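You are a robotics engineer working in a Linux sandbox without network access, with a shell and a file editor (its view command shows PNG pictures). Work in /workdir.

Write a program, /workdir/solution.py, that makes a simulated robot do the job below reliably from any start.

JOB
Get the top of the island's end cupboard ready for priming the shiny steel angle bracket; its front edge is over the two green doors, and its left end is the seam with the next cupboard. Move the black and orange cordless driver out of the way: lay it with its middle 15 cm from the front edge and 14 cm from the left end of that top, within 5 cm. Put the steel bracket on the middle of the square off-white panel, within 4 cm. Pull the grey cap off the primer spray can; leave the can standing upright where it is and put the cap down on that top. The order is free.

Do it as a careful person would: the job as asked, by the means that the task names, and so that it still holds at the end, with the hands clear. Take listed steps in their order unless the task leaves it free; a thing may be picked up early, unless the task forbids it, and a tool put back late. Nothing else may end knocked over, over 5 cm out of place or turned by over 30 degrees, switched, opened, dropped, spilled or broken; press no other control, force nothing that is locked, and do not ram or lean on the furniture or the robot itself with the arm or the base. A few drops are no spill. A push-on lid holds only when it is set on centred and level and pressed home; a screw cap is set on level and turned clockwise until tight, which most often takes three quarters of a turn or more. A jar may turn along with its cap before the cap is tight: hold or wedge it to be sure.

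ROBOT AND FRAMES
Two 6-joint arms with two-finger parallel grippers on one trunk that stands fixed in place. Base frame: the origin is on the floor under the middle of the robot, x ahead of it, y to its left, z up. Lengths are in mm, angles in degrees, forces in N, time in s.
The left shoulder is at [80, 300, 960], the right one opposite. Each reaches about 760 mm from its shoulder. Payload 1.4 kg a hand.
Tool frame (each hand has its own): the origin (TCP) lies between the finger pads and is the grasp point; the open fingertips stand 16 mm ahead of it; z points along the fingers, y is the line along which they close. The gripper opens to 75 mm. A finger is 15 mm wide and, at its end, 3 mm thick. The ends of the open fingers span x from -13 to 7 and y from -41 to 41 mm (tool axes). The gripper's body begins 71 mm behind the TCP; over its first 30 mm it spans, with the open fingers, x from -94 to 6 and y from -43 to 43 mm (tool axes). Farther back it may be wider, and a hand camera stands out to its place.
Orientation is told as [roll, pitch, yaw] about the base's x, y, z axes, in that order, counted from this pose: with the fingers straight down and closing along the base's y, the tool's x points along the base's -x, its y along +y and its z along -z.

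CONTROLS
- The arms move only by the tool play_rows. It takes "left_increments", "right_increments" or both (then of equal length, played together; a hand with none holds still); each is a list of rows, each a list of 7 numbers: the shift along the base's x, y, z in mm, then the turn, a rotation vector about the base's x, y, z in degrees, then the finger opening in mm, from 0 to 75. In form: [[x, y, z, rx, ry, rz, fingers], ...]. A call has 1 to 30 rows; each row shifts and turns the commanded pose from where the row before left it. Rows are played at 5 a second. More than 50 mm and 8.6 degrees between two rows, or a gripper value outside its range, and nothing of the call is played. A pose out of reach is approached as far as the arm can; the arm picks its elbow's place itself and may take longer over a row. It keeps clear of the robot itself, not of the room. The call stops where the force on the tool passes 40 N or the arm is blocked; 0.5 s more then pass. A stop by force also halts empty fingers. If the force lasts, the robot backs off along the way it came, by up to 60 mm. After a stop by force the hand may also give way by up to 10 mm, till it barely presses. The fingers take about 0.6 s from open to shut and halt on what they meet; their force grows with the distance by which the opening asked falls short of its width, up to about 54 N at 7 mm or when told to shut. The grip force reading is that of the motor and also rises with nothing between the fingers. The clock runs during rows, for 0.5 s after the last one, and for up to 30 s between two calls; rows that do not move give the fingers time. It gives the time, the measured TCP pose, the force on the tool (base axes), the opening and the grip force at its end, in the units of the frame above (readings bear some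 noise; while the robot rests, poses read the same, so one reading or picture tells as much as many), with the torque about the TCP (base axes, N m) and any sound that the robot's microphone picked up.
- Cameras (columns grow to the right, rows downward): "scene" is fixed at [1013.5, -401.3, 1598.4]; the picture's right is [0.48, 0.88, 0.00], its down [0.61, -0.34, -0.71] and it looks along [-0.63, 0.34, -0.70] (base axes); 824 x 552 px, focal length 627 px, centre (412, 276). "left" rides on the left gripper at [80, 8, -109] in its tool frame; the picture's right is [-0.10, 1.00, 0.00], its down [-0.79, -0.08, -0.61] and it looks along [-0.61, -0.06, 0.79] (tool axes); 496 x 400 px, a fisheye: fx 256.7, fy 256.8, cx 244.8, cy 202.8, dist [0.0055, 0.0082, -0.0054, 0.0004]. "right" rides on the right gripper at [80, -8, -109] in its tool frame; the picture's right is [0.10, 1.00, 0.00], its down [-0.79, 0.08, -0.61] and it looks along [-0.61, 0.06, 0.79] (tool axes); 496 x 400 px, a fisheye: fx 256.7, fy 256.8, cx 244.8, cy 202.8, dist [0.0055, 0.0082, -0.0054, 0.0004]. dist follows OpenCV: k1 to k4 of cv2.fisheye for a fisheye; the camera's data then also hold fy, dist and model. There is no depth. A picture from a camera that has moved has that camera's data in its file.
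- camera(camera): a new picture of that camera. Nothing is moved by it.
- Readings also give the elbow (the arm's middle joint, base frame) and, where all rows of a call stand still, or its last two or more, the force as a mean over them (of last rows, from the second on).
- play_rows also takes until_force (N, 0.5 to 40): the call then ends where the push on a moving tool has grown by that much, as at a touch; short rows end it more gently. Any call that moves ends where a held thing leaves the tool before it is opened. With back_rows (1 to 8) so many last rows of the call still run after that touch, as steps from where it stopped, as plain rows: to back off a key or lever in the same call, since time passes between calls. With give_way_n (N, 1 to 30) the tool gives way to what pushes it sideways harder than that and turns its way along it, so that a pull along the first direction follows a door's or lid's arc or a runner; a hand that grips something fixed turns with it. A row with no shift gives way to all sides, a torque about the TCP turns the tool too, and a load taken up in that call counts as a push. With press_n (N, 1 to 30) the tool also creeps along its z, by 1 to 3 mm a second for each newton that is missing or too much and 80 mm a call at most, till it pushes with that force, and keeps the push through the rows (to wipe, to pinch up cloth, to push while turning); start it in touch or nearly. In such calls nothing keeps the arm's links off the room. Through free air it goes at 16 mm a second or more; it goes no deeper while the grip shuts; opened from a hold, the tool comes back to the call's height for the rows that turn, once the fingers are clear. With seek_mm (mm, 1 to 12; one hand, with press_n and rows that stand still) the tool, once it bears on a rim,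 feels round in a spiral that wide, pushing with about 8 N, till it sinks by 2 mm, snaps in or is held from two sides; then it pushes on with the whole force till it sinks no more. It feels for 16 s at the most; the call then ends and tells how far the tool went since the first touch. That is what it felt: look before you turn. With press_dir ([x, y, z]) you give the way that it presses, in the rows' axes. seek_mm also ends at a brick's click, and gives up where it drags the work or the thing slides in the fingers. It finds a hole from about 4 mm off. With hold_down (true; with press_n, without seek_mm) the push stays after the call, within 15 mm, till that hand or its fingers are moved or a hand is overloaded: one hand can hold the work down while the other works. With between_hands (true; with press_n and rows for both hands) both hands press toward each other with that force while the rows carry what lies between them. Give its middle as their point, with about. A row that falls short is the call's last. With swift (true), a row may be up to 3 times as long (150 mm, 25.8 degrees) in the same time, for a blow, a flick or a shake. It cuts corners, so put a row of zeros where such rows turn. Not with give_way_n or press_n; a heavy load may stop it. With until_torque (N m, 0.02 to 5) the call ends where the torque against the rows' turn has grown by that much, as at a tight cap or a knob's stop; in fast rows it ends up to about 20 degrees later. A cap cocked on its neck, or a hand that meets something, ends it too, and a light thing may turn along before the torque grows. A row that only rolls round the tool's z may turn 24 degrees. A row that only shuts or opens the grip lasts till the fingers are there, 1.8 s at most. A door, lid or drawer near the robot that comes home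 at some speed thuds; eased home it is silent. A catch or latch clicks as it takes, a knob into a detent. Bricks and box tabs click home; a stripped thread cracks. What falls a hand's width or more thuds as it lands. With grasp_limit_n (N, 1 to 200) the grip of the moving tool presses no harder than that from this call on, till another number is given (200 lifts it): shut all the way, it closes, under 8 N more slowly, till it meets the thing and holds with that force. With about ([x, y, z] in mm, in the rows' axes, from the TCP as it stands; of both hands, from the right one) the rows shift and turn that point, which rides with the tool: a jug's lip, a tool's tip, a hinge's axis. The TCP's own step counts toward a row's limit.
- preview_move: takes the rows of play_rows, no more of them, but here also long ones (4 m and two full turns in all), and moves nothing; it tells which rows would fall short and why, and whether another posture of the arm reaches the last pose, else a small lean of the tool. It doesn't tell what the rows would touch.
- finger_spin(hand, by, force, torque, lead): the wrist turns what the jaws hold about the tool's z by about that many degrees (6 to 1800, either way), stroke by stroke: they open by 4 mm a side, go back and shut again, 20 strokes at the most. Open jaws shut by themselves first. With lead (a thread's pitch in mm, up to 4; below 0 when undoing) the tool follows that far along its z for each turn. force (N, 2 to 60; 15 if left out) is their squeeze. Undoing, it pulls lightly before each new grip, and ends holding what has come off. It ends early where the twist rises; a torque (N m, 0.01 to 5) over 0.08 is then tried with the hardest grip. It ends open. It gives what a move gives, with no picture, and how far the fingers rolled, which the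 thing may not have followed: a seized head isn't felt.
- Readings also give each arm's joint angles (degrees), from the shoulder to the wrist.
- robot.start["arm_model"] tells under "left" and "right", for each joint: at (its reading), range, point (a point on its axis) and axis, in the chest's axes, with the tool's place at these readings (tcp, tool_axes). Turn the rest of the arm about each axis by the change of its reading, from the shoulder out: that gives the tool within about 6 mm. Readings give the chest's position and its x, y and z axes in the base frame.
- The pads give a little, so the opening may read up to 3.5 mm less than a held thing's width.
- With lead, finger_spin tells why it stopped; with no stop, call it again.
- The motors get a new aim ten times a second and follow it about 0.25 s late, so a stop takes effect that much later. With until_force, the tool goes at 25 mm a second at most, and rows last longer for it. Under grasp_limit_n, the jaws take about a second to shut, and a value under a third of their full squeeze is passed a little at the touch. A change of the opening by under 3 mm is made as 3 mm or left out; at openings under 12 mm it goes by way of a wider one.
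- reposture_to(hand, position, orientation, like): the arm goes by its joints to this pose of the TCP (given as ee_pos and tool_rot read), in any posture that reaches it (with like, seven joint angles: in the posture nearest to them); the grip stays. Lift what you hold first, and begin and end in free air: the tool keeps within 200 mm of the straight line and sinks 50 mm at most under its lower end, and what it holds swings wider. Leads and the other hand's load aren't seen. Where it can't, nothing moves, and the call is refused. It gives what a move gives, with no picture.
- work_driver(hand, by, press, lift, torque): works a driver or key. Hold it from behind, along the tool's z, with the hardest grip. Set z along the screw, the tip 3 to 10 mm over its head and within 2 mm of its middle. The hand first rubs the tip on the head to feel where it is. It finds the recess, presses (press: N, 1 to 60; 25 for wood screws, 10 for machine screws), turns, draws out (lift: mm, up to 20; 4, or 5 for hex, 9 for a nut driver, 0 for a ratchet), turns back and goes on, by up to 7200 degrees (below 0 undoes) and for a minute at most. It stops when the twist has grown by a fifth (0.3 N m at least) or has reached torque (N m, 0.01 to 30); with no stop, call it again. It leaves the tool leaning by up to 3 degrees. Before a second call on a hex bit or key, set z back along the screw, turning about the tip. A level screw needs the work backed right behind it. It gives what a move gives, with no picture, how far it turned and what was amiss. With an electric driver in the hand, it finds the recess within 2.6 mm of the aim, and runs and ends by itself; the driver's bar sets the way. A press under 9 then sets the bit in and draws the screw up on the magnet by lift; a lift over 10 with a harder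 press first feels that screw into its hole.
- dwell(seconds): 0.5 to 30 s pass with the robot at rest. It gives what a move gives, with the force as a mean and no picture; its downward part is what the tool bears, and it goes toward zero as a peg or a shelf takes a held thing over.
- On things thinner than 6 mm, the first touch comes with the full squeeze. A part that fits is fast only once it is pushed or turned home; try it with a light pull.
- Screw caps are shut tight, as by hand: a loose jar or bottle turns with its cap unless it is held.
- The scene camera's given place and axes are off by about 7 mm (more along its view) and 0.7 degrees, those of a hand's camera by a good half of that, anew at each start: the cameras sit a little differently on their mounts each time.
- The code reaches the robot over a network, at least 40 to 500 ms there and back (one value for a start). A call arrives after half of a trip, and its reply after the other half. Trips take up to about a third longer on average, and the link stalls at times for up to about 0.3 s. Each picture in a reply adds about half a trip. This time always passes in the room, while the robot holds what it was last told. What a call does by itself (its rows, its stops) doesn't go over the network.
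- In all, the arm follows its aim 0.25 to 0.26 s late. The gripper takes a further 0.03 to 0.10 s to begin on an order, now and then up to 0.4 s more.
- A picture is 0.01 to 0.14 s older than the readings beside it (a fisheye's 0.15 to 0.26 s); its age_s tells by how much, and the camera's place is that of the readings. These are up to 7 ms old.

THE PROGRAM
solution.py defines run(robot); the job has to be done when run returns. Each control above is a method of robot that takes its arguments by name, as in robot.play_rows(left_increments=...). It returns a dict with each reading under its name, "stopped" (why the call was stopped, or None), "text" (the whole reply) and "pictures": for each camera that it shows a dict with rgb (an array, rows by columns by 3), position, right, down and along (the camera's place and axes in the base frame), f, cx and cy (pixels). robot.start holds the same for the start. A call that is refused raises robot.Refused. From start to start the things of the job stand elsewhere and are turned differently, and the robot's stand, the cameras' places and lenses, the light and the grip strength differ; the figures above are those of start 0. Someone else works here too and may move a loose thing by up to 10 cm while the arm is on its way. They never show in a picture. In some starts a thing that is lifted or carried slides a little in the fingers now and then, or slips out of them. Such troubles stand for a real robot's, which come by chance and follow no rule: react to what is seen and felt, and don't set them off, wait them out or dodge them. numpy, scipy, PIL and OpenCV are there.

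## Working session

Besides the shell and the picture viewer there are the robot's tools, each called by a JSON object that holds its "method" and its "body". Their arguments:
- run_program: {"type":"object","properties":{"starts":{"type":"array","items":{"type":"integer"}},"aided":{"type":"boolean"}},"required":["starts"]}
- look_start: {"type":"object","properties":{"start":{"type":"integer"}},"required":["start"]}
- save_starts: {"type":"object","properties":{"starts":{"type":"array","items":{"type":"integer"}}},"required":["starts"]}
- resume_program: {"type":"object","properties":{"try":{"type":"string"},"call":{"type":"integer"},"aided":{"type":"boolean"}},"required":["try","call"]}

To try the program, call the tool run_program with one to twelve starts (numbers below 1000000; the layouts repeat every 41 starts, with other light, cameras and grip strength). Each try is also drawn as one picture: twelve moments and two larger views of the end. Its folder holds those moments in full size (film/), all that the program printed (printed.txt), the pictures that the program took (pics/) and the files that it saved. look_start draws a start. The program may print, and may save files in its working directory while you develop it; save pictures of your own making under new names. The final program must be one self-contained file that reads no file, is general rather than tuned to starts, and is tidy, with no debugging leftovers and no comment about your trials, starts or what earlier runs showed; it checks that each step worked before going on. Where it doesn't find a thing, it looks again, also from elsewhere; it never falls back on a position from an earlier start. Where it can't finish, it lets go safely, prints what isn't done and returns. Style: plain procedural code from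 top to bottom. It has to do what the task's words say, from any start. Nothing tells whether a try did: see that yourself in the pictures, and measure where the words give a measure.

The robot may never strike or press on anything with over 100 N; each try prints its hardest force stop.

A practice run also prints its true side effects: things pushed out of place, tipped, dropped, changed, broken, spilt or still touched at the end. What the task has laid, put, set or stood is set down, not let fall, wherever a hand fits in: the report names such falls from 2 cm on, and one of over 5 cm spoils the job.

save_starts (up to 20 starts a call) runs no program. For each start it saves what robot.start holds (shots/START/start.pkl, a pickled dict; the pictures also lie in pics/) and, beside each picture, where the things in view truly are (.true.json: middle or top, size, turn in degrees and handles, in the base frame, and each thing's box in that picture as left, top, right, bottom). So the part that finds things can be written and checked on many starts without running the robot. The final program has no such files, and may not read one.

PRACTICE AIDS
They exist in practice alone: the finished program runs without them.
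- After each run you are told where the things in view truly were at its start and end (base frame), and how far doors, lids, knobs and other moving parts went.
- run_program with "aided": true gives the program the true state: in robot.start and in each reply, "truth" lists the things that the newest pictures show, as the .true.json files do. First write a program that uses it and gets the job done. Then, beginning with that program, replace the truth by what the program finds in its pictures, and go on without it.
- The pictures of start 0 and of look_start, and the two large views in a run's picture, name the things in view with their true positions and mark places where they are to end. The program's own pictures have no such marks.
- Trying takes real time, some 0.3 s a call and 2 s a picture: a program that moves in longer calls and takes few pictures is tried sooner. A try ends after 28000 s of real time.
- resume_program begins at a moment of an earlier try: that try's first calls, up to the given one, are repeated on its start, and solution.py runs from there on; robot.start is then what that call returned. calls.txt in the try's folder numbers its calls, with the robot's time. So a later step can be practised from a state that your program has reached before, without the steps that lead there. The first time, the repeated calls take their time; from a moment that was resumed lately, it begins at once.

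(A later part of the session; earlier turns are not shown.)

View /workdir/dev/c.png

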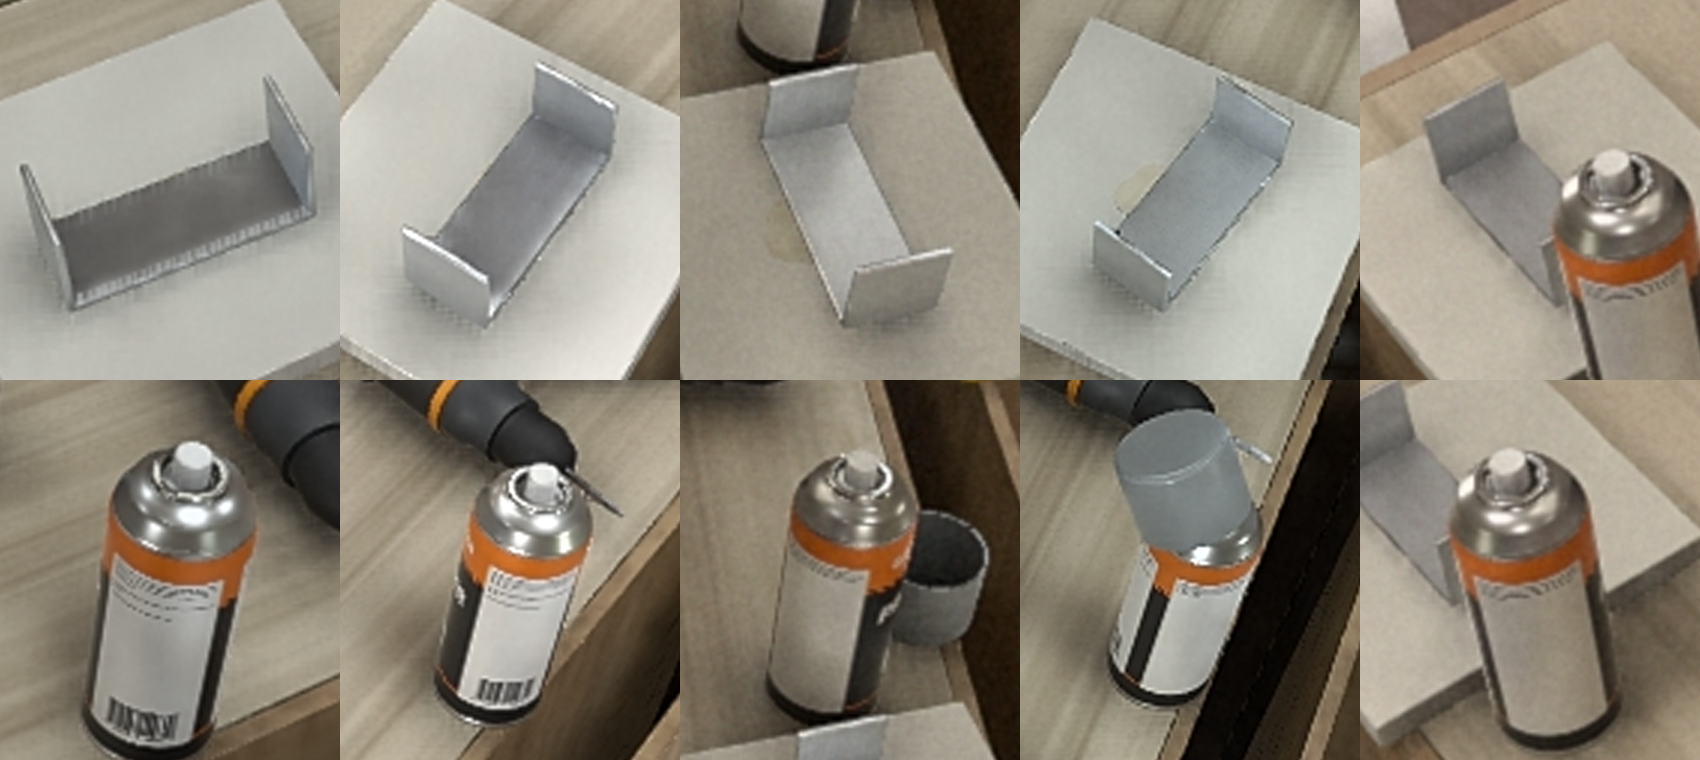

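```bash
cd /workdir && ls && ls src dev && wc -l src/*.py && cat dev/build.sh && cat src/a_head.py src/b_shapes.py
```

```text
dev
pics
runs
shots
solution.py
src
start0
dev:
build.sh
c.png
c2.png
cam0.npy
cam1.npy
cam10.npy
cam11.npy
cam12.npy
cam13.npy
cam14.npy
cam15.npy
cam16.npy
cam17.npy
cam18.npy
cam19.npy
cam2.npy
cam3.npy
cam4.npy
cam5.npy
cam6.npy
cam7.npy
cam8.npy
cam9.npy
common.py
crop.py
dry.py
e1.py
exp.sh
fitshape.py
kin.py
last.sh
log.sh
m0.png
m1.png
o0.png
o1.png
o10.png
o11.png
o12.png
o13.png
o14.png
o15.png
o16.png
o17.png
o18.png
o19.png
o2.png
o3.png
o4.png
o5.png
o6.png
o7.png
o8.png
o9.png
replay.py
sol.py
soldbg.py
t_aim.py
t_balls.py
t_block.py
t_col.py
t_drv.py
t_hand.py
t_k.py
t_mount.py
t_obj.py
t_plate.py
t_top.py
t_x.py
tab.py
tail.py
x1.py
x2.py
x3.py
xlib.py

src:
a_head.py
b_shapes.py
c_see.py
d_arm.py
e_look.py
f_move.py
g_handle.py
h_job.py
   24 src/a_head.py
  145 src/b_shapes.py
  334 src/c_see.py
   97 src/d_arm.py
   94 src/e_look.py
  122 src/f_move.py
  168 src/g_handle.py
  178 src/h_job.py
 1162 total
#!/bin/bash
cd /workdir; cat src/[a-z]_*.py > dev/sol.py; cat dev/sol.py dev/tail.py > dev/soldbg.py
if [ "$1" = dbg ]; then cp dev/soldbg.py solution.py; fi
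if [ "$1" = final ]; then cp dev/sol.py solution.py; fi
"""Readies the top of the island's end cupboard for priming a steel bracket.

The driver is laid aside, the cap is pulled off the spray can and put down, and the
bracket is set on the panel. Things are found by fitting their shapes to the edges in
the pictures: roughly with the scene camera, then finely with the hand that takes them.

Lengths are in mm, angles in degrees, forces in N.
A place of a thing is [x, y, z of its foot, yaw].
A pose of a hand is [x, y, z, yaw, roll, dip]: roll is the slope of the line along which
the fingers close, and dip turns them about that line, from level (0) to down (90).
"""
import itertools

import cv2
import numpy as np
from scipy.spatial import ConvexHull, cKDTree
from scipy.spatial.distance import cdist
from scipy.spatial.transform import Rotation

HANDS = ("left", "right")
UP = np.array([0.0, 0.0, 1.0])
TOP_Z, TOP_DEPTH, TOP_LENGTH = 870.0, 300.0, 836.0
PANEL_THICK, CAP_FOOT, CAP_HEIGHT, CAN_RADIUS = 18.0, 147.0, 51.0, 33.0


# ---------------------------------------------------------------- shapes

# Each paint: how its lightness and warmth stand out at its edge, how much a contrast of any
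# kind counts there, and the ranges of its lightness and warmth beside those of the wood.
AROUND, DARK, ORANGE, GREY, LABEL, PALE, RIM, STEEL, FINGER, COVER = range(10)
PAINTS = np.array([[0, 0, 0, -9, 9, -9, 9],
                   [-2, 0, 0, -9, -0.35, -9, 0.2],
                   [-0.3, 2, 0, -9, 9, 0.15, 9],
                   [0, -3, 0.4, -0.75, 0.45, -0.35, -0.1],
                   [0, 0, 1, -9, 9, -9, 9],
                   [1, -6, 0.3, 0.03, 0.6, -0.35, -0.06],
                   [0, -4, 0.4, -9, 9, -9, 9],
                   [0, -3, 0.7, -0.85, 0.45, -0.35, -0.05],
                   [-3, 0, 0, -9, 9, -9, 9],
                   [0, 0, 0, -9, 9, -9, 9]], np.float32)


def solid(paint, points):
    """A convex solid: its paint, its corners and the planes of its faces."""
    points = np.array(points, float)
    return paint, points, np.unique(ConvexHull(points).equations.round(4), axis=0)


def box(paint, xs, ys, zs, bevel=0):
    """A box between the given bounds, with its edges bevelled by so much."""
    corners = np.array(list(itertools.product(xs, ys, zs)), float)
    inward = bevel * np.sign(corners.mean(0) - corners)
    return solid(paint, np.unique(np.vstack([corners + inward * (1 - keep) for keep in np.eye(3)]), axis=0))


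def round_solid(paint, profile, lying_at=None):
    """A solid of (height, radius) rings: upright, or lying along x at the given y and z."""
    angles = np.linspace(0, 2 * np.pi, 24, endpoint=False)
    points = np.array([(r * np.cos(a), r * np.sin(a), h) for h, r in profile for a in angles])
    return solid(paint, points if lying_at is None else points[:, ::-1] + (0, *lying_at))


def cap_solid(foot):
    return round_solid(GREY, [(foot, 33), (foot + 47, 33), (foot + CAP_HEIGHT, 30)])


def finger_solids(width):
    """The fingers and the plate behind them, in the tool frame."""
    solids = [box(COVER, (-94, 7), (-64, 64), (-110, -55))]
    rings = [(15, -4, 2.5), (-10, -21, 6.5), (-55, -49, 24.5)]
    for side, pair in itertools.product((1, -1), (rings[:2], rings[1:])):
        solids.append(solid(FINGER, [(x, side * (width / 2 + y), z) for z, back, thick in pair
                                     for x, y in ((6, 0), (6, thick), (back, 0), (back, 2))]))
    return solids


HEAD = (-56.5, 30)
CAN_BODY = [round_solid(paint, [(low, 32.3), (high, 32.3)])
            for paint, low, high in ((DARK, 3.5, 17), (LABEL, 17, 130), (ORANGE, 130, 146))]
SHAPES = {
    "driver": [round_solid(DARK, [(-71, 24), (-61, 29), (30, 30), (50, 26), (72, 24)], HEAD),
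               round_solid(DARK, [(72, 21), (101, 21), (113, 15.5), (120, 7)], HEAD),
               round_solid(ORANGE, [(-45, 31), (-36, 31)], HEAD),
               round_solid(ORANGE, [(23, 31), (32, 31)], HEAD),
               box(DARK, (-22.5, 18), (-38, 76), (12, 48.5), 7), box(DARK, (21, 34), (-23, 3), (25, 38)),
               box(ORANGE, (-6, 2.5), (-11, 57), (47, 50.5)),
               box(DARK, (-34, 58), (69, 88), (4, 68), 3), box(ORANGE, (-36, 62.5), (88, 96), (5, 69)),
               box(DARK, (-43, 67), (96, 146), (0, 73), 5)],
    "bracket": [box(STEEL, (-57, 57), (-25, 25), (0, 3)), box(STEEL, (-60, -57), (-25, 25), (0, 50)),
                box(STEEL, (57, 60), (-25, 25), (0, 50))],
    "panel": [box(RIM, (-100, 100), (-100, 100), (0, 17.5)),
              box(PALE, (-100, 100), (-100, 100), (17.5, PANEL_THICK))],
    "can": CAN_BODY + [cap_solid(145 + 2)],
    "open can": CAN_BODY + [round_solid(LABEL, [(145, 32), (156, 27), (164, 16)])],
    "cap": [cap_solid(0)],
    "trunk": [box(DARK, (-78, 162), (-432, 432), (794, 859)), box(DARK, (-59, -31), (-22, 22), (859, 1250))],
}
TALL, FLAT = ("can", "open can", "driver", "cap"), ("panel", "bracket")
# The turn after which a thing looks the same again.
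SYMMETRY = {"driver": 360, "bracket": 180, "panel": 90, "can": 0, "open can": 0, "cap": 0,
            "trunk": 360}


# The room that things take up, as blocks: x from, x to, y from, y to, z from, z to, and a
# radius by which the block is widened sideways. The top's second block covers what may lie behind it.
BLOCKS = {
    "driver": [(-72, 72, -87, -26, 0, 61, 0), (72, 120, -78, -35, 8, 52, 0), (120, 170, -60, -53, 26, 34, 0),
               (-42, -24, -100, -86, 22, 38, 0), (-23, 18, -26, 70, 11, 51, 0), (-44, 71, 69, 147, 0, 75, 0)],
    "bracket": [(-60, -54, -25, 25, 0, 50, 0), (54, 60, -25, 25, 0, 50, 0), (-54, 54, -25, 25, 0, 6, 0)],
    "panel": [(-100, 100, -100, 100, 0, PANEL_THICK, 0)],
    "can": [(0, 0, 0, 0, 0, CAP_FOOT + CAP_HEIGHT, CAN_RADIUS)],
    "open can": [(0, 0, 0, 0, 0, 179, CAN_RADIUS)],
    "cap": [(0, 0, 0, 0, 0, CAP_HEIGHT, CAN_RADIUS)],
    "top": [(-10, 2000, -TOP_LENGTH, 2000, -TOP_Z, 0, 0), (TOP_DEPTH + 40, 2000, -2000, 2000, 0, 65, 0)],
    "trunk": [(-78, 162, -432, 432, 0, 859, 0), (60, 60, 300, 300, 0, 1000, 45),
              (60, 60, -300, -300, 0, 1000, 45)],
}


def spin(yaw):
    """The matrices of turns about the vertical."""
    c, s = np.cos(np.radians(yaw)), np.sin(np.radians(yaw))
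    o = np.zeros_like(c)
    return np.stack([c, -s, o, s, c, o, o, o, o + 1], -1).reshape(np.shape(yaw) + (3, 3))


def to_base(place, points):
    return np.asarray(points, float) @ spin(place[3]).T + place[:3]


def to_local(place, points):
    return (np.asarray(points, float) - place[:3]) @ spin(place[3])


def turn_matrix(vector):
    return Rotation.from_rotvec(vector, degrees=True).as_matrix()


def wrap(angle, period=360):
    return (angle + period / 2) % period - period / 2


def grid(*ranges):
    return np.array(list(itertools.product(*ranges)), float)


def distance_from(name, place, points):
    """How far the points lie outside a thing's blocks."""
    local = to_local(place, points).T.astype(np.float32)
    nearest = np.inf
    for *bounds, radius in BLOCKS[name]:
        x, y, z = (np.maximum(bounds[2 * i] - local[i], local[i] - bounds[2 * i + 1]) for i in range(3))
        nearest = np.minimum(nearest, corner_distance(corner_distance(x, y) - radius, z))
    return nearest.T


def corner_distance(a, b):
    return np.sqrt(np.maximum(a, 0) ** 2 + np.maximum(b, 0) ** 2) + np.minimum(np.maximum(a, b), 0)


def thing_balls(name):
    """Balls (x, y, z, radius in the thing's own frame) that together stand for a thing."""
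    balls = []
    for *bounds, widening in BLOCKS[name]:
        spans = np.reshape(bounds, (3, 2)) + 0.85 * widening * np.array([[-1, 1], [-1, 1], [0, 0]])
        radius = min(15, np.ptp(spans, axis=1).min() / 2)
        balls.append(grid(*[np.linspace(low + radius, high - radius, int((high - low - 2 * radius) / 35 + 1.9))
                            for low, high in spans], [radius]))
    return np.vstack(balls)
```

```bash
cd /workdir && cat src/c_see.py src/d_arm.py
```

```text
# ---------------------------------------------------------------- seeing

def make_view(picture):
    """A picture made ready for fitting: its lens, pixel rays, lightness and warmth."""
    rgb = np.log(picture["rgb"].astype(np.float32) + 16)
    view = {"at": np.array(picture["position"], float), "dist": picture.get("dist"),
            "axes": np.array([picture[k] for k in ("right", "down", "along")], float),
            "focal": np.array([picture["f"], picture.get("fy", picture["f"])], float),
            "centre": np.array([picture["cx"], picture["cy"]], float),
            "tones": np.dstack([rgb.mean(2), rgb[..., 0] - rgb[..., 2]]),
            "free": np.full(rgb.shape[:2], 1e5, np.float32)}
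    flat = (np.dstack(np.indices(rgb.shape[:2])[::-1]) - view["centre"]) / view["focal"]
    if view["dist"] is None:
        rays = np.dstack([flat, np.ones(flat.shape[:2])])
    else:
        angles = np.linspace(0, 1.5, 200)
        radius = np.linalg.norm(flat, axis=2) + 1e-9
        angle = np.interp(radius, fisheye_radius(view, angles), angles)
        rays = np.dstack([flat * (np.sin(angle) / radius)[..., None], np.cos(angle)])
        view["free"][radius > 1.03] = 0
    view["rays"] = (rays / np.linalg.norm(rays, axis=2, keepdims=True)).astype(np.float32)
    view["free"][[0, -1]] = view["free"][:, [0, -1]] = 0
    return view


def fisheye_radius(view, angle):
    k1, k2, k3, k4 = (float(k) for k in view["dist"])
    square = angle * angle
    return angle * (1 + square * (k1 + square * (k2 + square * (k3 + square * k4))))


def to_pixels(view, seen):
    """The pixels of points that are given in the camera's own axes."""
    if view["dist"] is None:
        scale = 1 / np.maximum(seen[..., 2], 1)
    else:
        off_axis = np.hypot(seen[..., 0], seen[..., 1]) + 1e-6
        scale = fisheye_radius(view, np.minimum(np.arctan2(off_axis, seen[..., 2]), 1.8)) / off_axis
    return seen[..., :2] * scale[..., None] * view["focal"].astype(seen.dtype) \
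        + view["centre"].astype(seen.dtype)


def in_camera(view, points):
    return (points - view["at"]) @ view["axes"].T


def project(view, points):
    return to_pixels(view, in_camera(view, points))


def sample(image, pixels):
    """The image's values at a table of pixels, zero outside of it."""
    return cv2.remap(image, pixels.astype(np.float32), None, cv2.INTER_LINEAR)


def in_sight(view, points):
    """Which of the points lie in the picture and are not hidden."""
    pixels = project(view, points).reshape(-1, points.shape[-2], 2)
    return sample(view["free"], pixels).reshape(points.shape[:-1]) > np.linalg.norm(points - view["at"], axis=-1)


def render(view, solids, place):
    """For each pixel the number of the solid that it shows (-1: none) and its distance."""
    height, width = view["free"].shape
    which = np.full((height, width), -1)
    depth = np.full((height, width), 1e5, np.float32)
    eye = to_local(place, view["at"])
    for number, (_, points, planes) in enumerate(solids):
        pixels = project(view, to_base(place, points))
        margin = 2 + 0.15 * np.ptp(pixels, axis=0).max()
        low = np.clip(pixels.min(0) - margin, 0, (width, height)).astype(int)
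        high = np.clip(pixels.max(0) + margin, 0, (width, height)).astype(int)
        window = np.s_[low[1]:high[1], low[0]:high[0]]
        rays = view["rays"][window]
        enter = np.zeros(rays.shape[:2], np.float32)
        leave = enter + 1e5
        for plane in planes:
            slope = rays @ (view["axes"] @ spin(place[3]) @ plane[:3]).astype(np.float32) + 1e-9
            reach = np.float32(-plane[:3] @ eye - plane[3]) / slope
            enter = np.where(slope < 0, np.maximum(enter, reach), enter)
            leave = np.where(slope > 0, np.minimum(leave, reach), leave)
        hit = (enter < leave) & (enter < depth[window])
        which[window][hit] = number
        depth[window][hit] = enter[hit]
    return which, depth


def hide(view, solids, place, grow):
    """Marks what lies behind the solids, and so many pixels around them, as hidden."""
    depth = render(view, solids, place)[1]
    view["free"] = np.minimum(view["free"], cv2.erode(depth, np.ones((2 * grow + 1,) * 2, np.uint8)))


def hide_balls(view, centres, radii):
    distances = np.linalg.norm(centres - view["at"], axis=1)
    pixels = project(view, centres)
    depth = np.full_like(view["free"], 1e5)
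    for i in np.argsort(-distances):
        if np.abs(pixels[i]).max() < 3000 and distances[i] > radii[i]:
            size = int(view["focal"][0] * (radii[i] + 8) / distances[i])
            cv2.circle(depth, tuple(int(v) for v in pixels[i]), size, float(distances[i] - radii[i]), -1)
    view["free"] = np.minimum(view["free"], depth)


def spread_over(rows, count):
    return rows[np.linspace(0, len(rows) - 1, min(count, len(rows))).astype(int)]


def outline(view, solids, place, count):
    """Points on the edges that the solids would show: where each lies on the thing, its
    outward direction in the picture, and the contrast that is to be expected across it.
    Then points inside of the edges, and the ranges of their tones."""
    which, depth = render(view, solids, place)
    paints = np.array([paint for paint, _, _ in solids] + [AROUND])
    shown = paints[which]
    found = []
    for step in ((0, 1), (1, 0)):
        first = np.s_[:which.shape[0] - step[0], :which.shape[1] - step[1]]
        second = np.s_[step[0]:, step[1]:]
        a, b = shown[first], shown[second]
        edge = (a != b) | ((a == STEEL) & (which[first] != which[second]))
        edge &= (a != COVER) & (b != COVER) & (a * b != ORANGE * LABEL)
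        one = np.argwhere(edge)
        other = one + step
        swap = (depth[tuple(other.T)] < depth[tuple(one.T)])[:, None]
        found.append(np.hstack([np.where(swap, other, one), np.where(swap, one, other)]))
    found = spread_over(np.vstack(found), count)
    inner, outer = tuple(found[:, :2].T), tuple(found[:, 2:].T)
    offsets = np.indices((7, 7)).reshape(2, -1).T - 3
    patch = np.clip(found[:, None, :2] + offsets, 0, np.array(which.shape) - 1)
    beyond = which[patch[..., 0], patch[..., 1]] != which[inner][:, None]
    beyond &= shown[patch[..., 0], patch[..., 1]] == shown[outer][:, None]
    normals = (beyond @ offsets + 0.01 * (found[:, 2:] - found[:, :2]))[:, ::-1]
    normals /= np.linalg.norm(normals, axis=1, keepdims=True) + 1e-9
    rays = (view["rays"][inner] + view["rays"][outer]) / 2 @ view["axes"]
    points = to_local(place, view["at"] + rays * depth[inner][:, None])
    own, behind = PAINTS[shown[inner]], PAINTS[shown[outer]]
    expected = np.c_[own[:, :2] - behind[:, :2], np.maximum(own[:, 2], behind[:, 2])]
    inside = tuple(spread_over(np.argwhere(np.isin(shown, (DARK, ORANGE, GREY, PALE, STEEL, FINGER))), count // 3).T)
    patches = to_local(place, view["at"] + view["rays"][inside] @ view["axes"] * depth[inside][:, None])
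    return points, normals, expected, patches, PAINTS[shown[inside], 3:]


def paint_match(view, seen, ranges):
    """The share of the visible points (in the camera's axes) whose tones lie in their ranges."""
    pixels = to_pixels(view, seen)
    tones, visible = sample(view["tones"], pixels), sample(view["free"], pixels) > np.linalg.norm(seen, axis=2)
    fitting = ((tones > ranges[:, None, 0::2]) & (tones < ranges[:, None, 1::2])).all(2)
    return (fitting & visible).sum(0) / (visible.sum(0) + 0.01)


def edge_strength(change, expected):
    """How well a change of lightness and warmth across an edge suits the expected contrast."""
    signed = change[..., 0] * expected[..., 0] + change[..., 1] * expected[..., 1]
    plain = np.hypot(2.5 * change[..., 0], 4 * change[..., 1])
    return np.maximum(signed + expected[..., 2] * plain, 0)


def pixel_size(view, solids, place):
    """The millimetres that one pixel spans at a thing."""
    middle = np.mean([points.mean(0) for _, points, _ in solids], axis=0)
    return np.linalg.norm(to_base(place, middle) - view["at"]) / view["focal"][0]


def search(view, name, centre, shifts, yaws):
    """The three likeliest places of a thing among the given shifts from a centre and yaws, with scores."""
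    blur = 3 / pixel_size(view, SHAPES[name], np.r_[centre, 0])
    image = np.dstack([cv2.GaussianBlur(view["tones"], (0, 0), blur), view["free"]])
    moved = (shifts @ view["axes"].T).astype(np.float32)
    scores = np.zeros((len(yaws), len(shifts)))
    for row, yaw in enumerate(yaws):
        place = np.r_[centre, yaw]
        points, normals, expected, patches, ranges = outline(view, SHAPES[name], place, 90)
        if len(points) < 20 or len(patches) == 0:
            continue
        seen, inside = (in_camera(view, to_base(place, p)).astype(np.float32)[:, None] + moved
                        for p in (points, patches))
        pixels, across = to_pixels(view, seen), (1.7 * blur * normals[:, None]).astype(np.float32)
        inner, outer = sample(image, pixels - across), sample(image, pixels + across)
        visible = np.minimum(inner[..., 2], outer[..., 2]) > seen[..., 2]
        strength = np.tanh(edge_strength(inner - outer, expected[:, None]))
        scores[row] = (strength * visible).sum(0) / (0.7 * visible.sum(0) + 0.3 * len(points))
        scores[row] *= 0.3 + 0.7 * paint_match(view, inside, ranges)
    places = []
    while not places or (len(places) < 3 and scores.max() > 0):
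        row, column = np.unravel_index(scores.argmax(), scores.shape)
        places.append((np.r_[centre + shifts[column], yaws[row]], scores.max()))
        alike = np.abs(wrap(np.array(yaws) - yaws[row], SYMMETRY[name] or 360)) < 25
        scores[np.ix_(alike, np.linalg.norm(shifts - shifts[column], axis=1) < 15)] = 0
    return places


def tilted(view, state):
    """The view with its camera turned about the hand by the state's last two numbers."""
    turn, pivot = turn_matrix([state[4], state[5], 0]), view.get("pivot", view["at"])
    return dict(view, at=pivot + turn @ (view["at"] - pivot), axes=view["axes"] @ turn.T)


def refine(view, solids, state, prior, slack, by_paint=0.7):
    """Slides a shape onto the picture's edges. The state is its place and the tilt of the
    camera; slack says how far each number may stray from the prior.
    Returns the state and how much of the shape the picture bears out (0 to 1)."""
    state, image = np.array(state, float), cv2.GaussianBlur(view["tones"], (0, 0), 0.7)
    pixel = pixel_size(view, solids, state)
    for reach in (*np.geomspace(np.clip(7 / pixel, 3, 9), 1.2, 4), 1.0):
        camera = tilted(view, state)
        points, normals, expected, patches, ranges = outline(camera, solids, state[:4], 400)
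        if len(points) < 20 or len(patches) == 0:
            return state, 0.0
        pixels = project(camera, to_base(state, points))
        distances = np.linalg.norm(to_base(state, points) - camera["at"], axis=1)
        visible = in_sight(camera, to_base(state, points))
        steps = np.arange(-int(3 * reach), int(3 * reach) + 0.1, 0.5)
        line = pixels[:, None] + steps[:, None] * normals[:, None]
        across, along = normals[:, None], normals[:, None, ::-1] * (1, -1)
        change = sum(sample(image, line - across + k * along) - sample(image, line + across + k * along)
                     for k in (-1.5, 0, 1.5)) / 3
        strength = edge_strength(change, expected[:, None])
        strength *= visible[:, None] & (sample(view["free"], line) > distances[:, None])
        pull = (strength / (strength.max(1, keepdims=True) + 0.15)) ** 2
        slopes = np.array([((project(tilted(view, state + d), to_base(state + d, points)) - pixels)
                            * normals).sum(1) * 10 for d in np.eye(6) / 10]).T
        step = np.zeros(6)
        for _ in range(8):
            weights = pull * np.exp(-0.5 * ((steps - (slopes @ step)[:, None]) / reach) ** 2)
            total = weights.sum(1)
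            trusted = slopes.T * total / (total + 0.5) * 100 / len(points) / reach ** 2
            step = np.linalg.solve(trusted @ slopes + np.diag(slack ** -2.0),
                                   trusted @ (weights @ steps / (total + 1e-9))
                                   + (prior - state) / slack ** 2)
        state += step
    on_edge = np.abs(steps - (slopes @ step)[:, None]) <= 1
    borne = np.tanh(2.5 * (strength * on_edge).max(1))
    painted = paint_match(view, in_camera(tilted(view, state), to_base(state, patches))[:, None], ranges)
    return state, borne.sum() / (0.8 * visible.sum() + 0.2 * len(points)) * (1 - by_paint * (1 - painted[0]))


def best_fit(fits):
    return max(fits, key=lambda fit: fit[1], default=(None, 0.0))


def locate(view, name, centre, shifts, yaws, tilt=(0, 0)):
    """The state of the best fit of a thing around a centre, and its score.
    A hand is not quite where it is read to be, so its view may also rise and tilt."""
    slack = np.array([300, 300, 10, 300, 2.5, 2.5] if "pivot" in view else [300, 300, 0.01, 300, 0.01, 0.01])
    if not SYMMETRY[name]:
        slack[3] = 0.01
    places = search(tilted(view, np.r_[centre, 0, tilt]), name, centre, shifts, yaws)
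    return best_fit(refine(view, SHAPES[name], np.r_[place, tilt], np.r_[place, tilt], slack)
                    for place, _ in places)


def aim(view, name, things, expected, slack, tilts):
    """The state in which a hand's camera sees a thing that is expected within the slack, and its score.
    The other things in view tell how the hand is turned; the thing itself then tells its place."""
    place, others = things[name], set(things) & set(TALL + FLAT) - {name}
    together = SHAPES[name] + [solid(paint, to_local(place, to_base(things[other], points)))
                               for other in sorted(others) for paint, points, _ in SHAPES[other]]
    shifts = grid(*[np.linspace(-2.4, 2.4, 11)] * 3) * slack[:3]
    starts = []
    for tilt in expected[4:] + tilts:
        found, score = search(tilted(view, np.r_[expected[:4], tilt]), name, expected[:3], shifts, [expected[3]])[0]
        starts.append((np.r_[found, tilt], score))
    starts = [expected] + [start for start, _ in sorted(starts, key=lambda start: -start[1])[:5]]
    state = max((refine(view, together, start, expected, slack, 0.2) for start in starts),
                key=lambda fit: fit[1] - 0.004 * np.sum(((fit[0] - expected) / slack) ** 2))[0]
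    for other in others & set(TALL):
        hide(view, SHAPES[other], things[other], 5)
    return refine(view, SHAPES[name], state, state, np.array([3, 3, 3, 2, 0.2, 0.2]), 0.2)


def measure_against_wood(view, top):
    """Makes the view's tones count from those of the top's bare wood."""
    points = to_base(top, grid(range(20, 290, 10), range(-810, 0, 10), [0]))
    tones = sample(view["tones"], project(view, points)[None])[0, in_sight(view, points)]
    tones = tones if len(tones) > 50 else view["tones"].reshape(-1, 2)[::50]
    tones = tones[tones[:, 0] > np.percentile(tones[:, 0], 90) - 0.7]
    warmth = np.percentile(tones[:, 1], 70, method="nearest")
    view["tones"] = view["tones"] - np.median(tones[np.abs(tones[:, 1] - warmth) < 0.06], axis=0)


def find_top(view):
    """The place of the top's front left corner (x along its depth) and the fit's score."""
    xs, ys = np.arange(100.0, 900, 2), np.arange(-800.0, 800, 2)
    flat = np.dstack([*np.meshgrid(xs, ys, indexing="ij"), np.full((len(xs), len(ys)), TOP_Z)])
    deep, long = int(TOP_DEPTH / 2), int(TOP_LENGTH / 2)
    rows, columns = np.arange(20, len(xs) - deep - 20), np.arange(long + 20, len(ys) - 20)
    neutral, bright = np.percentile(view["tones"][..., 1], 15), np.percentile(view["tones"][..., 0], 90)
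    fits = []
    for yaw in np.arange(-10, 10.1, 1.0):
        points = flat @ spin(yaw).T
        visible = cv2.erode(in_sight(view, points).astype(np.float32), np.ones((5, 5), np.uint8))
        tones = sample(view["tones"], project(view, points))
        wood = np.clip((tones[..., 1] - neutral) / 0.07 - 1, 0, 1) * np.clip((tones[..., 0] - bright) / 0.4 + 2.2, 0, 1)
        wood = cv2.blur(wood * visible, (long, deep))
        lines = []
        for axis, size in ((0, (long // 4, 1)), (1, (1, deep - 10))):
            change = (np.roll(tones, 1, axis) - np.roll(tones, -1, axis)) * visible[..., None]
            change = np.tanh(edge_strength(cv2.blur(change, size), np.array([0, 0, 2.0])))
            lines.append(cv2.dilate(change.astype(np.float32), np.ones((3, 3), np.uint8)))
        lengthwise, crosswise = cv2.blur(lines[0], (long * 3 // 4, 1)), lines[1]
        terms = [(lengthwise, x, -long // 2, w) for x, w in ((0, 2), (deep - 4, 1), (deep, 1))]
        terms += [(crosswise, deep // 2, y, 0.8) for y in (9, 0, -9, 9 - long, -long)]
        terms += [(wood, deep // 2, -long // 2, 4)]
        score = sum(w * image[np.ix_(rows + x, columns + y)] for image, x, y, w in terms) / 12
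        row, column = np.unravel_index(score.argmax(), score.shape)
        fits.append((np.r_[points[rows[row] - 3, columns[column]], yaw], score[row, column]))
    return best_fit(fits)


def find_hand_mount(view, pose):
    """How far a hand's camera sits off its given place (tool axes), from how it sees the open fingers."""
    own = seen_from_tool(view, pose)
    slack = np.array([3, 4, 3, 0.01, 0.01, 0.01])
    state, score = best_fit(refine(own, finger_solids(75), np.r_[shift, 0, 0, 0, 0], np.zeros(6), slack)
                            for shift in grid((-3, 3), (-3, 3)))
    return -state[:3], score


def seen_from_tool(view, pose):
    return dict(view, at=(view["at"] - pose[:3]) @ axes_of(pose), axes=view["axes"] @ axes_of(pose))


def find_scene_mount(view):
    """The scene camera's true place and axes, from how it sees the robot's own trunk."""
    view = dict(view, tones=view["tones"] - np.float32([np.percentile(view["tones"][..., 0], 70), 0.2]))
    slack, steps = np.array([12, 12, 7, 0.7, 0.7, 0.7]), range(-48, 49, 4)
    state, score = best_fit(refine(view, SHAPES["trunk"], np.r_[place, 0, 0], np.zeros(6), slack)
                            for place, _ in search(view, "trunk", np.zeros(3), grid(steps, steps, [0]), [-1.5, 0, 1.5]))
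    if state is None:
        return {}, score
    camera = tilted(view, state)
    return {"at": to_local(state, camera["at"]), "axes": camera["axes"] @ spin(state[3])}, score


# ---------------------------------------------------------------- the arms

DOWN = np.diag([-1.0, 1.0, -1.0])
SIDE = {"left": 1, "right": -1}
UPPER_ARM, FOREARM, WRIST_LINK = 264.0, 252.2, 73.9
UPPER_ARM_BALLS = 4
JOINT_RANGES = np.array([(-140, 140), (-88, 118), (14, 175), (-88, 88), (-88, 88), (-118, 118)])
JOINT_STIFFNESS = np.array([80, 80, 80, 40, 10, 10])  # N m per radian


def axes_of(poses):
    """The tool's axes, as columns, for any number of poses."""
    angles = np.reshape(poses, (-1, 6))[:, 3:] - (0, 0, 90)
    turns = Rotation.from_euler("ZXY", angles, degrees=True).as_matrix()
    return (turns @ DOWN).reshape(np.shape(poses)[:-1] + (3, 3))


def pose_of(job, hand):
    """The hand's pose at the last reading."""
    turn = Rotation.from_euler("xyz", job["now"][hand + "_tool_rot"], degrees=True)
    return pose_from(job["now"][hand + "_ee_pos"], turn.as_matrix() @ DOWN)


def posture(hand, poses):
    """For each pose the six joints' points and axes, and the degrees left to the nearest limit."""
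    axes = axes_of(poses)
    across, ahead = axes[..., 0], axes[..., 2]
    wrist = poses[..., :3] - 43.7 * across - 166.5 * ahead
    foot = np.array([60, 300 * SIDE[hand], 960.0])
    swing = np.arctan2(wrist[..., 1] - foot[1], wrist[..., 0] - foot[0])
    outward = np.stack([np.cos(swing), np.sin(swing), 0 * swing], -1)
    hinge = np.cross(UP, outward)
    side = np.arcsin(np.clip(np.vecdot(ahead, hinge), -0.9999, 0.9999))
    link = (ahead - np.sin(side)[..., None] * hinge) / np.cos(side)[..., None]
    slope = np.arctan2(np.vecdot(link, outward), link[..., 2]) % (2 * np.pi)
    shoulder, knuckle = foot + 20 * outward, wrist - WRIST_LINK * link
    far, high = np.vecdot(knuckle - shoulder, outward), knuckle[..., 2] - foot[2]
    cosine = (far ** 2 + high ** 2 - UPPER_ARM ** 2 - FOREARM ** 2) / (2 * UPPER_ARM * FOREARM)
    bend = np.arccos(np.clip(cosine, -1, 1))
    lean = np.arctan2(far, high) - np.arctan2(FOREARM * np.sin(bend), UPPER_ARM + FOREARM * np.cos(bend))
    elbow = shoulder + UPPER_ARM * (np.sin(lean)[..., None] * outward + np.cos(lean)[..., None] * UP)
    unrolled = np.cross(hinge, link)
    roll = np.arctan2(np.vecdot(np.cross(unrolled, across), ahead), np.vecdot(unrolled, across))
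    fold = bend + np.radians(13.76)
    angles = np.degrees(np.stack([swing, lean, fold, slope - lean - fold, side, roll], -1))
    spare = np.minimum(angles - JOINT_RANGES[:, 0], JOINT_RANGES[:, 1] - angles)
    spare[..., 2] = np.minimum(spare[..., 2], (0.98 - cosine) * 100)
    points = np.stack([foot + 0 * wrist, shoulder, elbow, knuckle, wrist, wrist], -2)
    return points, np.stack([UP + 0 * hinge, hinge, hinge, hinge, -unrolled, ahead], -2), spare.min(-1)


def pose_from(position, axes):
    return np.r_[position, Rotation.from_matrix(axes @ DOWN).as_euler("ZXY", degrees=True) + (0, 0, 90)]


def pushing(hand, pose, lift, at):
    """The pose to ask for so that the soft joints, held at the given pose, lift a point with so many N."""
    points, axes, _ = posture(hand, pose)
    angles = np.degrees(np.cross(axes, at - points) @ UP * lift / 1000 / JOINT_STIFFNESS)
    position, tool = pose[:3], axes_of(pose)
    for point, axis, angle in zip(points[::-1], axes[::-1], angles[::-1]):
        turn = turn_matrix(axis * angle)
        position, tool = point + turn @ (position - point), turn @ tool
    return pose_from(position, tool)


def backed(poses, distance):
    """The poses drawn back along their fingers."""
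    return np.concatenate([poses[..., :3] - distance * axes_of(poses)[..., 2], poses[..., 3:]], -1)


def raised(poses, height):
    return poses + (0, 0, height, 0, 0, 0)


def hand_balls(width):
    """Balls (x, y, z, radius in the tool frame) that together stand for a hand."""
    finger = [(1, 2, 11, 6), (1, 3, -4, 6), (-11, 3, -4, 6), (0, 5, -21, 8), (-21, 3, -21, 7),
              (-2, 10, -39, 10), (-32, 5, -39, 9), (-3, 15, -57, 12), (-28, 12, -57, 12),
              (-54, 9, -61, 12), (-82, 9, -68, 13)]
    balls = [(x, side * (width / 2 + y), z, r) for x, y, z, r in finger for side in (1, -1)]
    balls += [(x, y, -82, 17) for x in (-10, -44, -78) for y in (-28, 0, 28)]
    balls += [(-44, 0, z, 33) for z in (-115, -145, -175)] + [(-78, 0, -108, 20)]
    balls += [(x, 0, -120, 11) for x in (0, 20, 40, 60)] + [(84, 0, -116, 21)]
    return np.array(balls, float)


def arm_balls(hand, poses, balls):
    """The centres and radii of the hand's balls, followed by those of the arm's links."""
    points, axes, _ = posture(hand, poses)
    centres = [poses[..., None, :3] + balls[:, :3] @ np.swapaxes(axes_of(poses), -1, -2)]
    centres += [points[..., 4:5, :] + 62 * axes[..., 4:5, :], points[..., 3:5, :].mean(-2, keepdims=True)]
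    centres += [points[..., i, None, :] + share * (points[..., i - 1, None, :] - points[..., i, None, :])
                for i, shares in ((3, (0, 0.2, 0.4, 0.6, 0.8, 1)), (2, (0.25, 0.5, 0.75, 1))) for share in shares]
    return np.concatenate(centres, -2), np.r_[balls[:, 3], 46, 48, 48, 48, 54, 62, 70, 75, [46] * UPPER_ARM_BALLS]
```

```bash
cd /workdir && cat src/e_look.py src/f_move.py
```

```text
# ---------------------------------------------------------------- looking about

FOUND = 0.62
NEARBY = grid(range(-18, 19, 3), range(-18, 19, 3), [0])


def balls_of(job, hand):
    """The balls of a hand as it is now, with those of what it holds."""
    return np.vstack([hand_balls(job["now"][hand + "_width"]), job["load"][hand]])


def hide_arms(job, view, hands):
    for hand in hands:
        hide_balls(view, *arm_balls(hand, pose_of(job, hand), balls_of(job, hand)))


def take_view(job, camera):
    """A new picture from the camera's true place, with the robot's own parts marked as hidden."""
    view = make_view(job["robot"].camera(camera=camera)["pictures"][camera])
    if camera == "scene":
        view.update(job["mounts"]["scene"])
    else:
        pose = pose_of(job, camera)
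        view.update(at=view["at"] + axes_of(pose) @ job["mounts"][camera], pivot=pose[:3])
        own = seen_from_tool(view, pose)
        hide(own, finger_solids(job["now"][camera + "_width"]), np.zeros(4), 5)
        view["free"] = own["free"]
    hide_arms(job, view, [hand for hand in HANDS if hand != camera])
    if "top" in job["things"]:
        measure_against_wood(view, job["things"]["top"])
    return view


def free_spots(job, name, spots):
    """Those of the spots on the top where the thing could stand, raised where the panel lies."""
    for other, place in job["things"].items():
        if other in SYMMETRY and name not in (other, "panel") and other != "panel":
            spots = spots[distance_from(other, place, spots + 25 * UP) > 18]
    if name != "panel" and "panel" in job["things"]:
        spots = spots + PANEL_THICK * UP * (distance_from("panel", job["things"]["panel"], spots + UP) < 0)[:, None]
    return spots


def find(job, view, name):
    """Looks for a thing at its last place, then all over the top. Returns its place or None."""
    last, fits = job["things"].get(name), []
    if last is not None:
        state, score = locate(view, name, last[:3], NEARBY, [last[3]])
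        if score > FOUND and np.linalg.norm(state[:2] - last[:2]) < 6:
            return np.r_[state[:2], last[2], state[3]]
        fits.append((state, score))
    for along in np.arange(0.125, 1, 0.25) * TOP_LENGTH:
        centre = to_base(job["things"]["top"], (TOP_DEPTH / 2, -along, 0))
        spots = free_spots(job, name, centre + grid(range(-156, 157, 6), range(-108, 109, 6), [0]))
        state, score = locate(view, name, centre, spots - centre, np.arange(0, SYMMETRY[name] or 1, 10))
        if score > 0.6 * FOUND:
            fits += [(state, score), locate(view, name, state[:3], NEARBY, [state[3]], state[4:])]
    state, score = best_fit(fits)
    if score < FOUND:
        return None
    return np.r_[state[:2], TOP_Z + PANEL_THICK * (state[2] > TOP_Z + PANEL_THICK / 2), state[3]]


def survey(job, camera, names):
    """Brings the places of the named things up to date with one picture. Returns those not seen."""
    view, missing = take_view(job, camera), []
    for name in TALL + FLAT:
        if name in names:
            place = find(job, view, name)
            if place is None:
                missing.append(name)
            else:
                job["things"][name] = place
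        if name in TALL and name in job["things"] and name not in missing:
            hide(view, SHAPES[name], job["things"][name], 2)
    return missing


def moved_things(job):
    """The things that the scene camera should see at their places, but doesn't."""
    view, moved = take_view(job, "scene"), []
    for name in TALL + FLAT[::-1]:
        place = job["things"].get(name)
        if place is None:
            continue
        edge = to_base(place, outline(view, SHAPES[name], place, 100)[0])
        if name not in job["gripped"].values() and len(edge) and in_sight(view, edge).mean() > 0.55:
            state, score = locate(view, name, place[:3], NEARBY, [place[3]])
            if score < 0.6 * FOUND or (score > 0.8 * FOUND and np.linalg.norm(state[:2] - place[:2]) > 14):
                moved.append(name)
        hide(view, SHAPES[name], place, 2)
    return moved


# ---------------------------------------------------------------- moving

WANTED_GAP, FINGER_BALLS = 32.0, 14
TURN_WORTH = np.array([1, 1, 1, 3, 3, 3])  # mm of a hand's travel that each number of a pose stands for


def gaps(job, hand, poses, balls, taking=None):
    """For each pose: the room left to the joints' limits, the other arm and each thing.
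    The fingers may come close to the thing that they are taking."""
    centres, radii = arm_balls(hand, poses, balls)
    other = HANDS[hand == "left"]
    found = [5 * posture(hand, poses)[2],
             gap_between(centres, radii, *arm_balls(other, pose_of(job, other), balls_of(job, other)))]
    for name, place in job["things"].items():
        some = np.s_[FINGER_BALLS * (name == taking):-UPPER_ARM_BALLS]
        found.append((distance_from(name, place, centres[..., some, :]) - radii[some]).min(-1))
    return np.stack(found, -1)


def gap_between(centres, radii, other_centres, other_radii):
    """The least gap between each of several sets of balls and one other set, if it is small."""
    found = np.full(centres.shape[:-1], 2 * WANTED_GAP)
    close = cKDTree(other_centres).query(centres, distance_upper_bound=150)[0] < 150
    if close.any():
        found[close] = (cdist(centres[close], other_centres) - other_radii).min(1) \
            - np.broadcast_to(radii, close.shape)[close]
    return found.min(-1)


def crowding(found):
    """A cost that grows as the gaps fall short of the wanted one, and steeply near a touch."""
    return (np.maximum(WANTED_GAP - found, 0) ** 2 / 10 + np.maximum(6 - found, 0) * 60).sum(-1)


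def between(corners, count):
    """So many poses on each leg from one corner to the next, the first corner left out."""
    shares = np.linspace(0, 1, count + 1)[1:, None]
    poses = corners[..., :-1, None, :] + shares * np.diff(corners, axis=-2)[..., None, :]
    return poses.reshape(corners.shape[:-2] + (-1, 6))


def plan_route(job, hand, goal):
    """The corners of a short way to the goal that keeps clear of everything.
    What the hand holds is kept low and well over the top."""
    start, balls = pose_of(job, hand), balls_of(job, hand)
    best = np.linspace(start, goal, 4)
    crowded = crowding(gaps(job, hand, np.linspace(start, goal, 40), balls))
    if crowded.max() <= max(crowded[0], crowded[-1]) + 1:
        return best
    spread = np.array([70, 70, 70, 25, 8, 15]) * np.array([[0], [1], [1], [0]])
    for _ in range(16):
        routes = best + job["random"].normal(size=(60, 4, 6)) * spread * job["random"].integers(2, size=(60, 4, 6))
        routes[0] = best
        poses = between(routes, 8)
        crowded = crowding(gaps(job, hand, poses, balls))
        if len(job["load"][hand]):
            over = to_local(job["things"]["top"], poses[..., :3])
            crowded += 0.1 * over[..., 2] + 3 * np.maximum(np.abs(over[..., 0] - TOP_DEPTH / 2) - 105, 0)
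        length = np.linalg.norm(np.diff(routes, axis=1) * TURN_WORTH, axis=2).sum(1)
        best = routes[np.argmin(crowded.mean(1) + 0.3 * crowded.max(1) + 0.05 * length)]
        spread = spread * 0.87
    least = gaps(job, hand, np.vstack([start, between(best, 25)]), balls)
    if (least.min(0) < np.minimum(4, least[[0, -1]].min(0) - 4)).any():
        raise RuntimeError(f"no clear way for the {hand} hand")
    return best


def rows_along(poses, opening):
    """The rows from each pose to the next, and two that let the hand come to rest."""
    turns = Rotation.from_matrix(axes_of(poses))
    steps = np.c_[np.diff(poses[:, :3], axis=0), (turns[1:] * turns[:-1].inv()).as_rotvec(degrees=True)]
    return [[*map(float, step), float(opening)] for step in np.vstack([steps, np.zeros((2, 6))])]


def play(job, paths):
    """Shifts and turns the hands as their paths (poses, by hand) do."""
    rows = {hand + "_increments": rows_along(path, job["opening"][hand]) for hand, path in paths.items()}
    for first in range(0, max(map(len, rows.values())), 30):
        job["now"] = job["robot"].play_rows(**{key: some[first:first + 30] for key, some in rows.items()})
        if job["now"]["stopped"]:
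            raise RuntimeError(f"a move was stopped: {job['now']['stopped']}")


def glide(job, hand, corners, pace=20):
    """Plays straight legs between the corners, at so many mm a row."""
    path = [corners[0]]
    for corner in corners[1:]:
        rows = int(np.linalg.norm((corner - path[-1]) * TURN_WORTH) / pace) + 1
        path += list(np.linspace(path[-1], corner, rows + 1)[1:])
    play(job, {hand: np.array(path)})


def settle(job, hand, goal, within):
    """Takes out what the soft joints have left the hand short of its goal."""
    for _ in range(3):
        miss = np.linalg.norm((goal - pose_of(job, hand)) * TURN_WORTH)
        if miss < within:
            return
        if miss > 45:
            break
        glide(job, hand, [pose_of(job, hand), goal], 8)
    if np.linalg.norm((goal - pose_of(job, hand)) * TURN_WORTH) > 12 + within:
        raise RuntimeError(f"the {hand} hand is held back")


def go_straight(job, hand, goal, within=6, pace=12):
    glide(job, hand, [pose_of(job, hand), goal], pace)
    settle(job, hand, goal, within)


def travel(job, hand, goal, within=12, pace=20):
    glide(job, hand, plan_route(job, hand, goal), pace)
    settle(job, hand, goal, within)


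def set_fingers(job, hand, opening):
    """Opens or shuts the fingers and returns the width at which they halt."""
    job["opening"][hand] = opening
    play(job, {hand: np.tile(pose_of(job, hand), (2, 1))})
    return job["now"][hand + "_width"]
```

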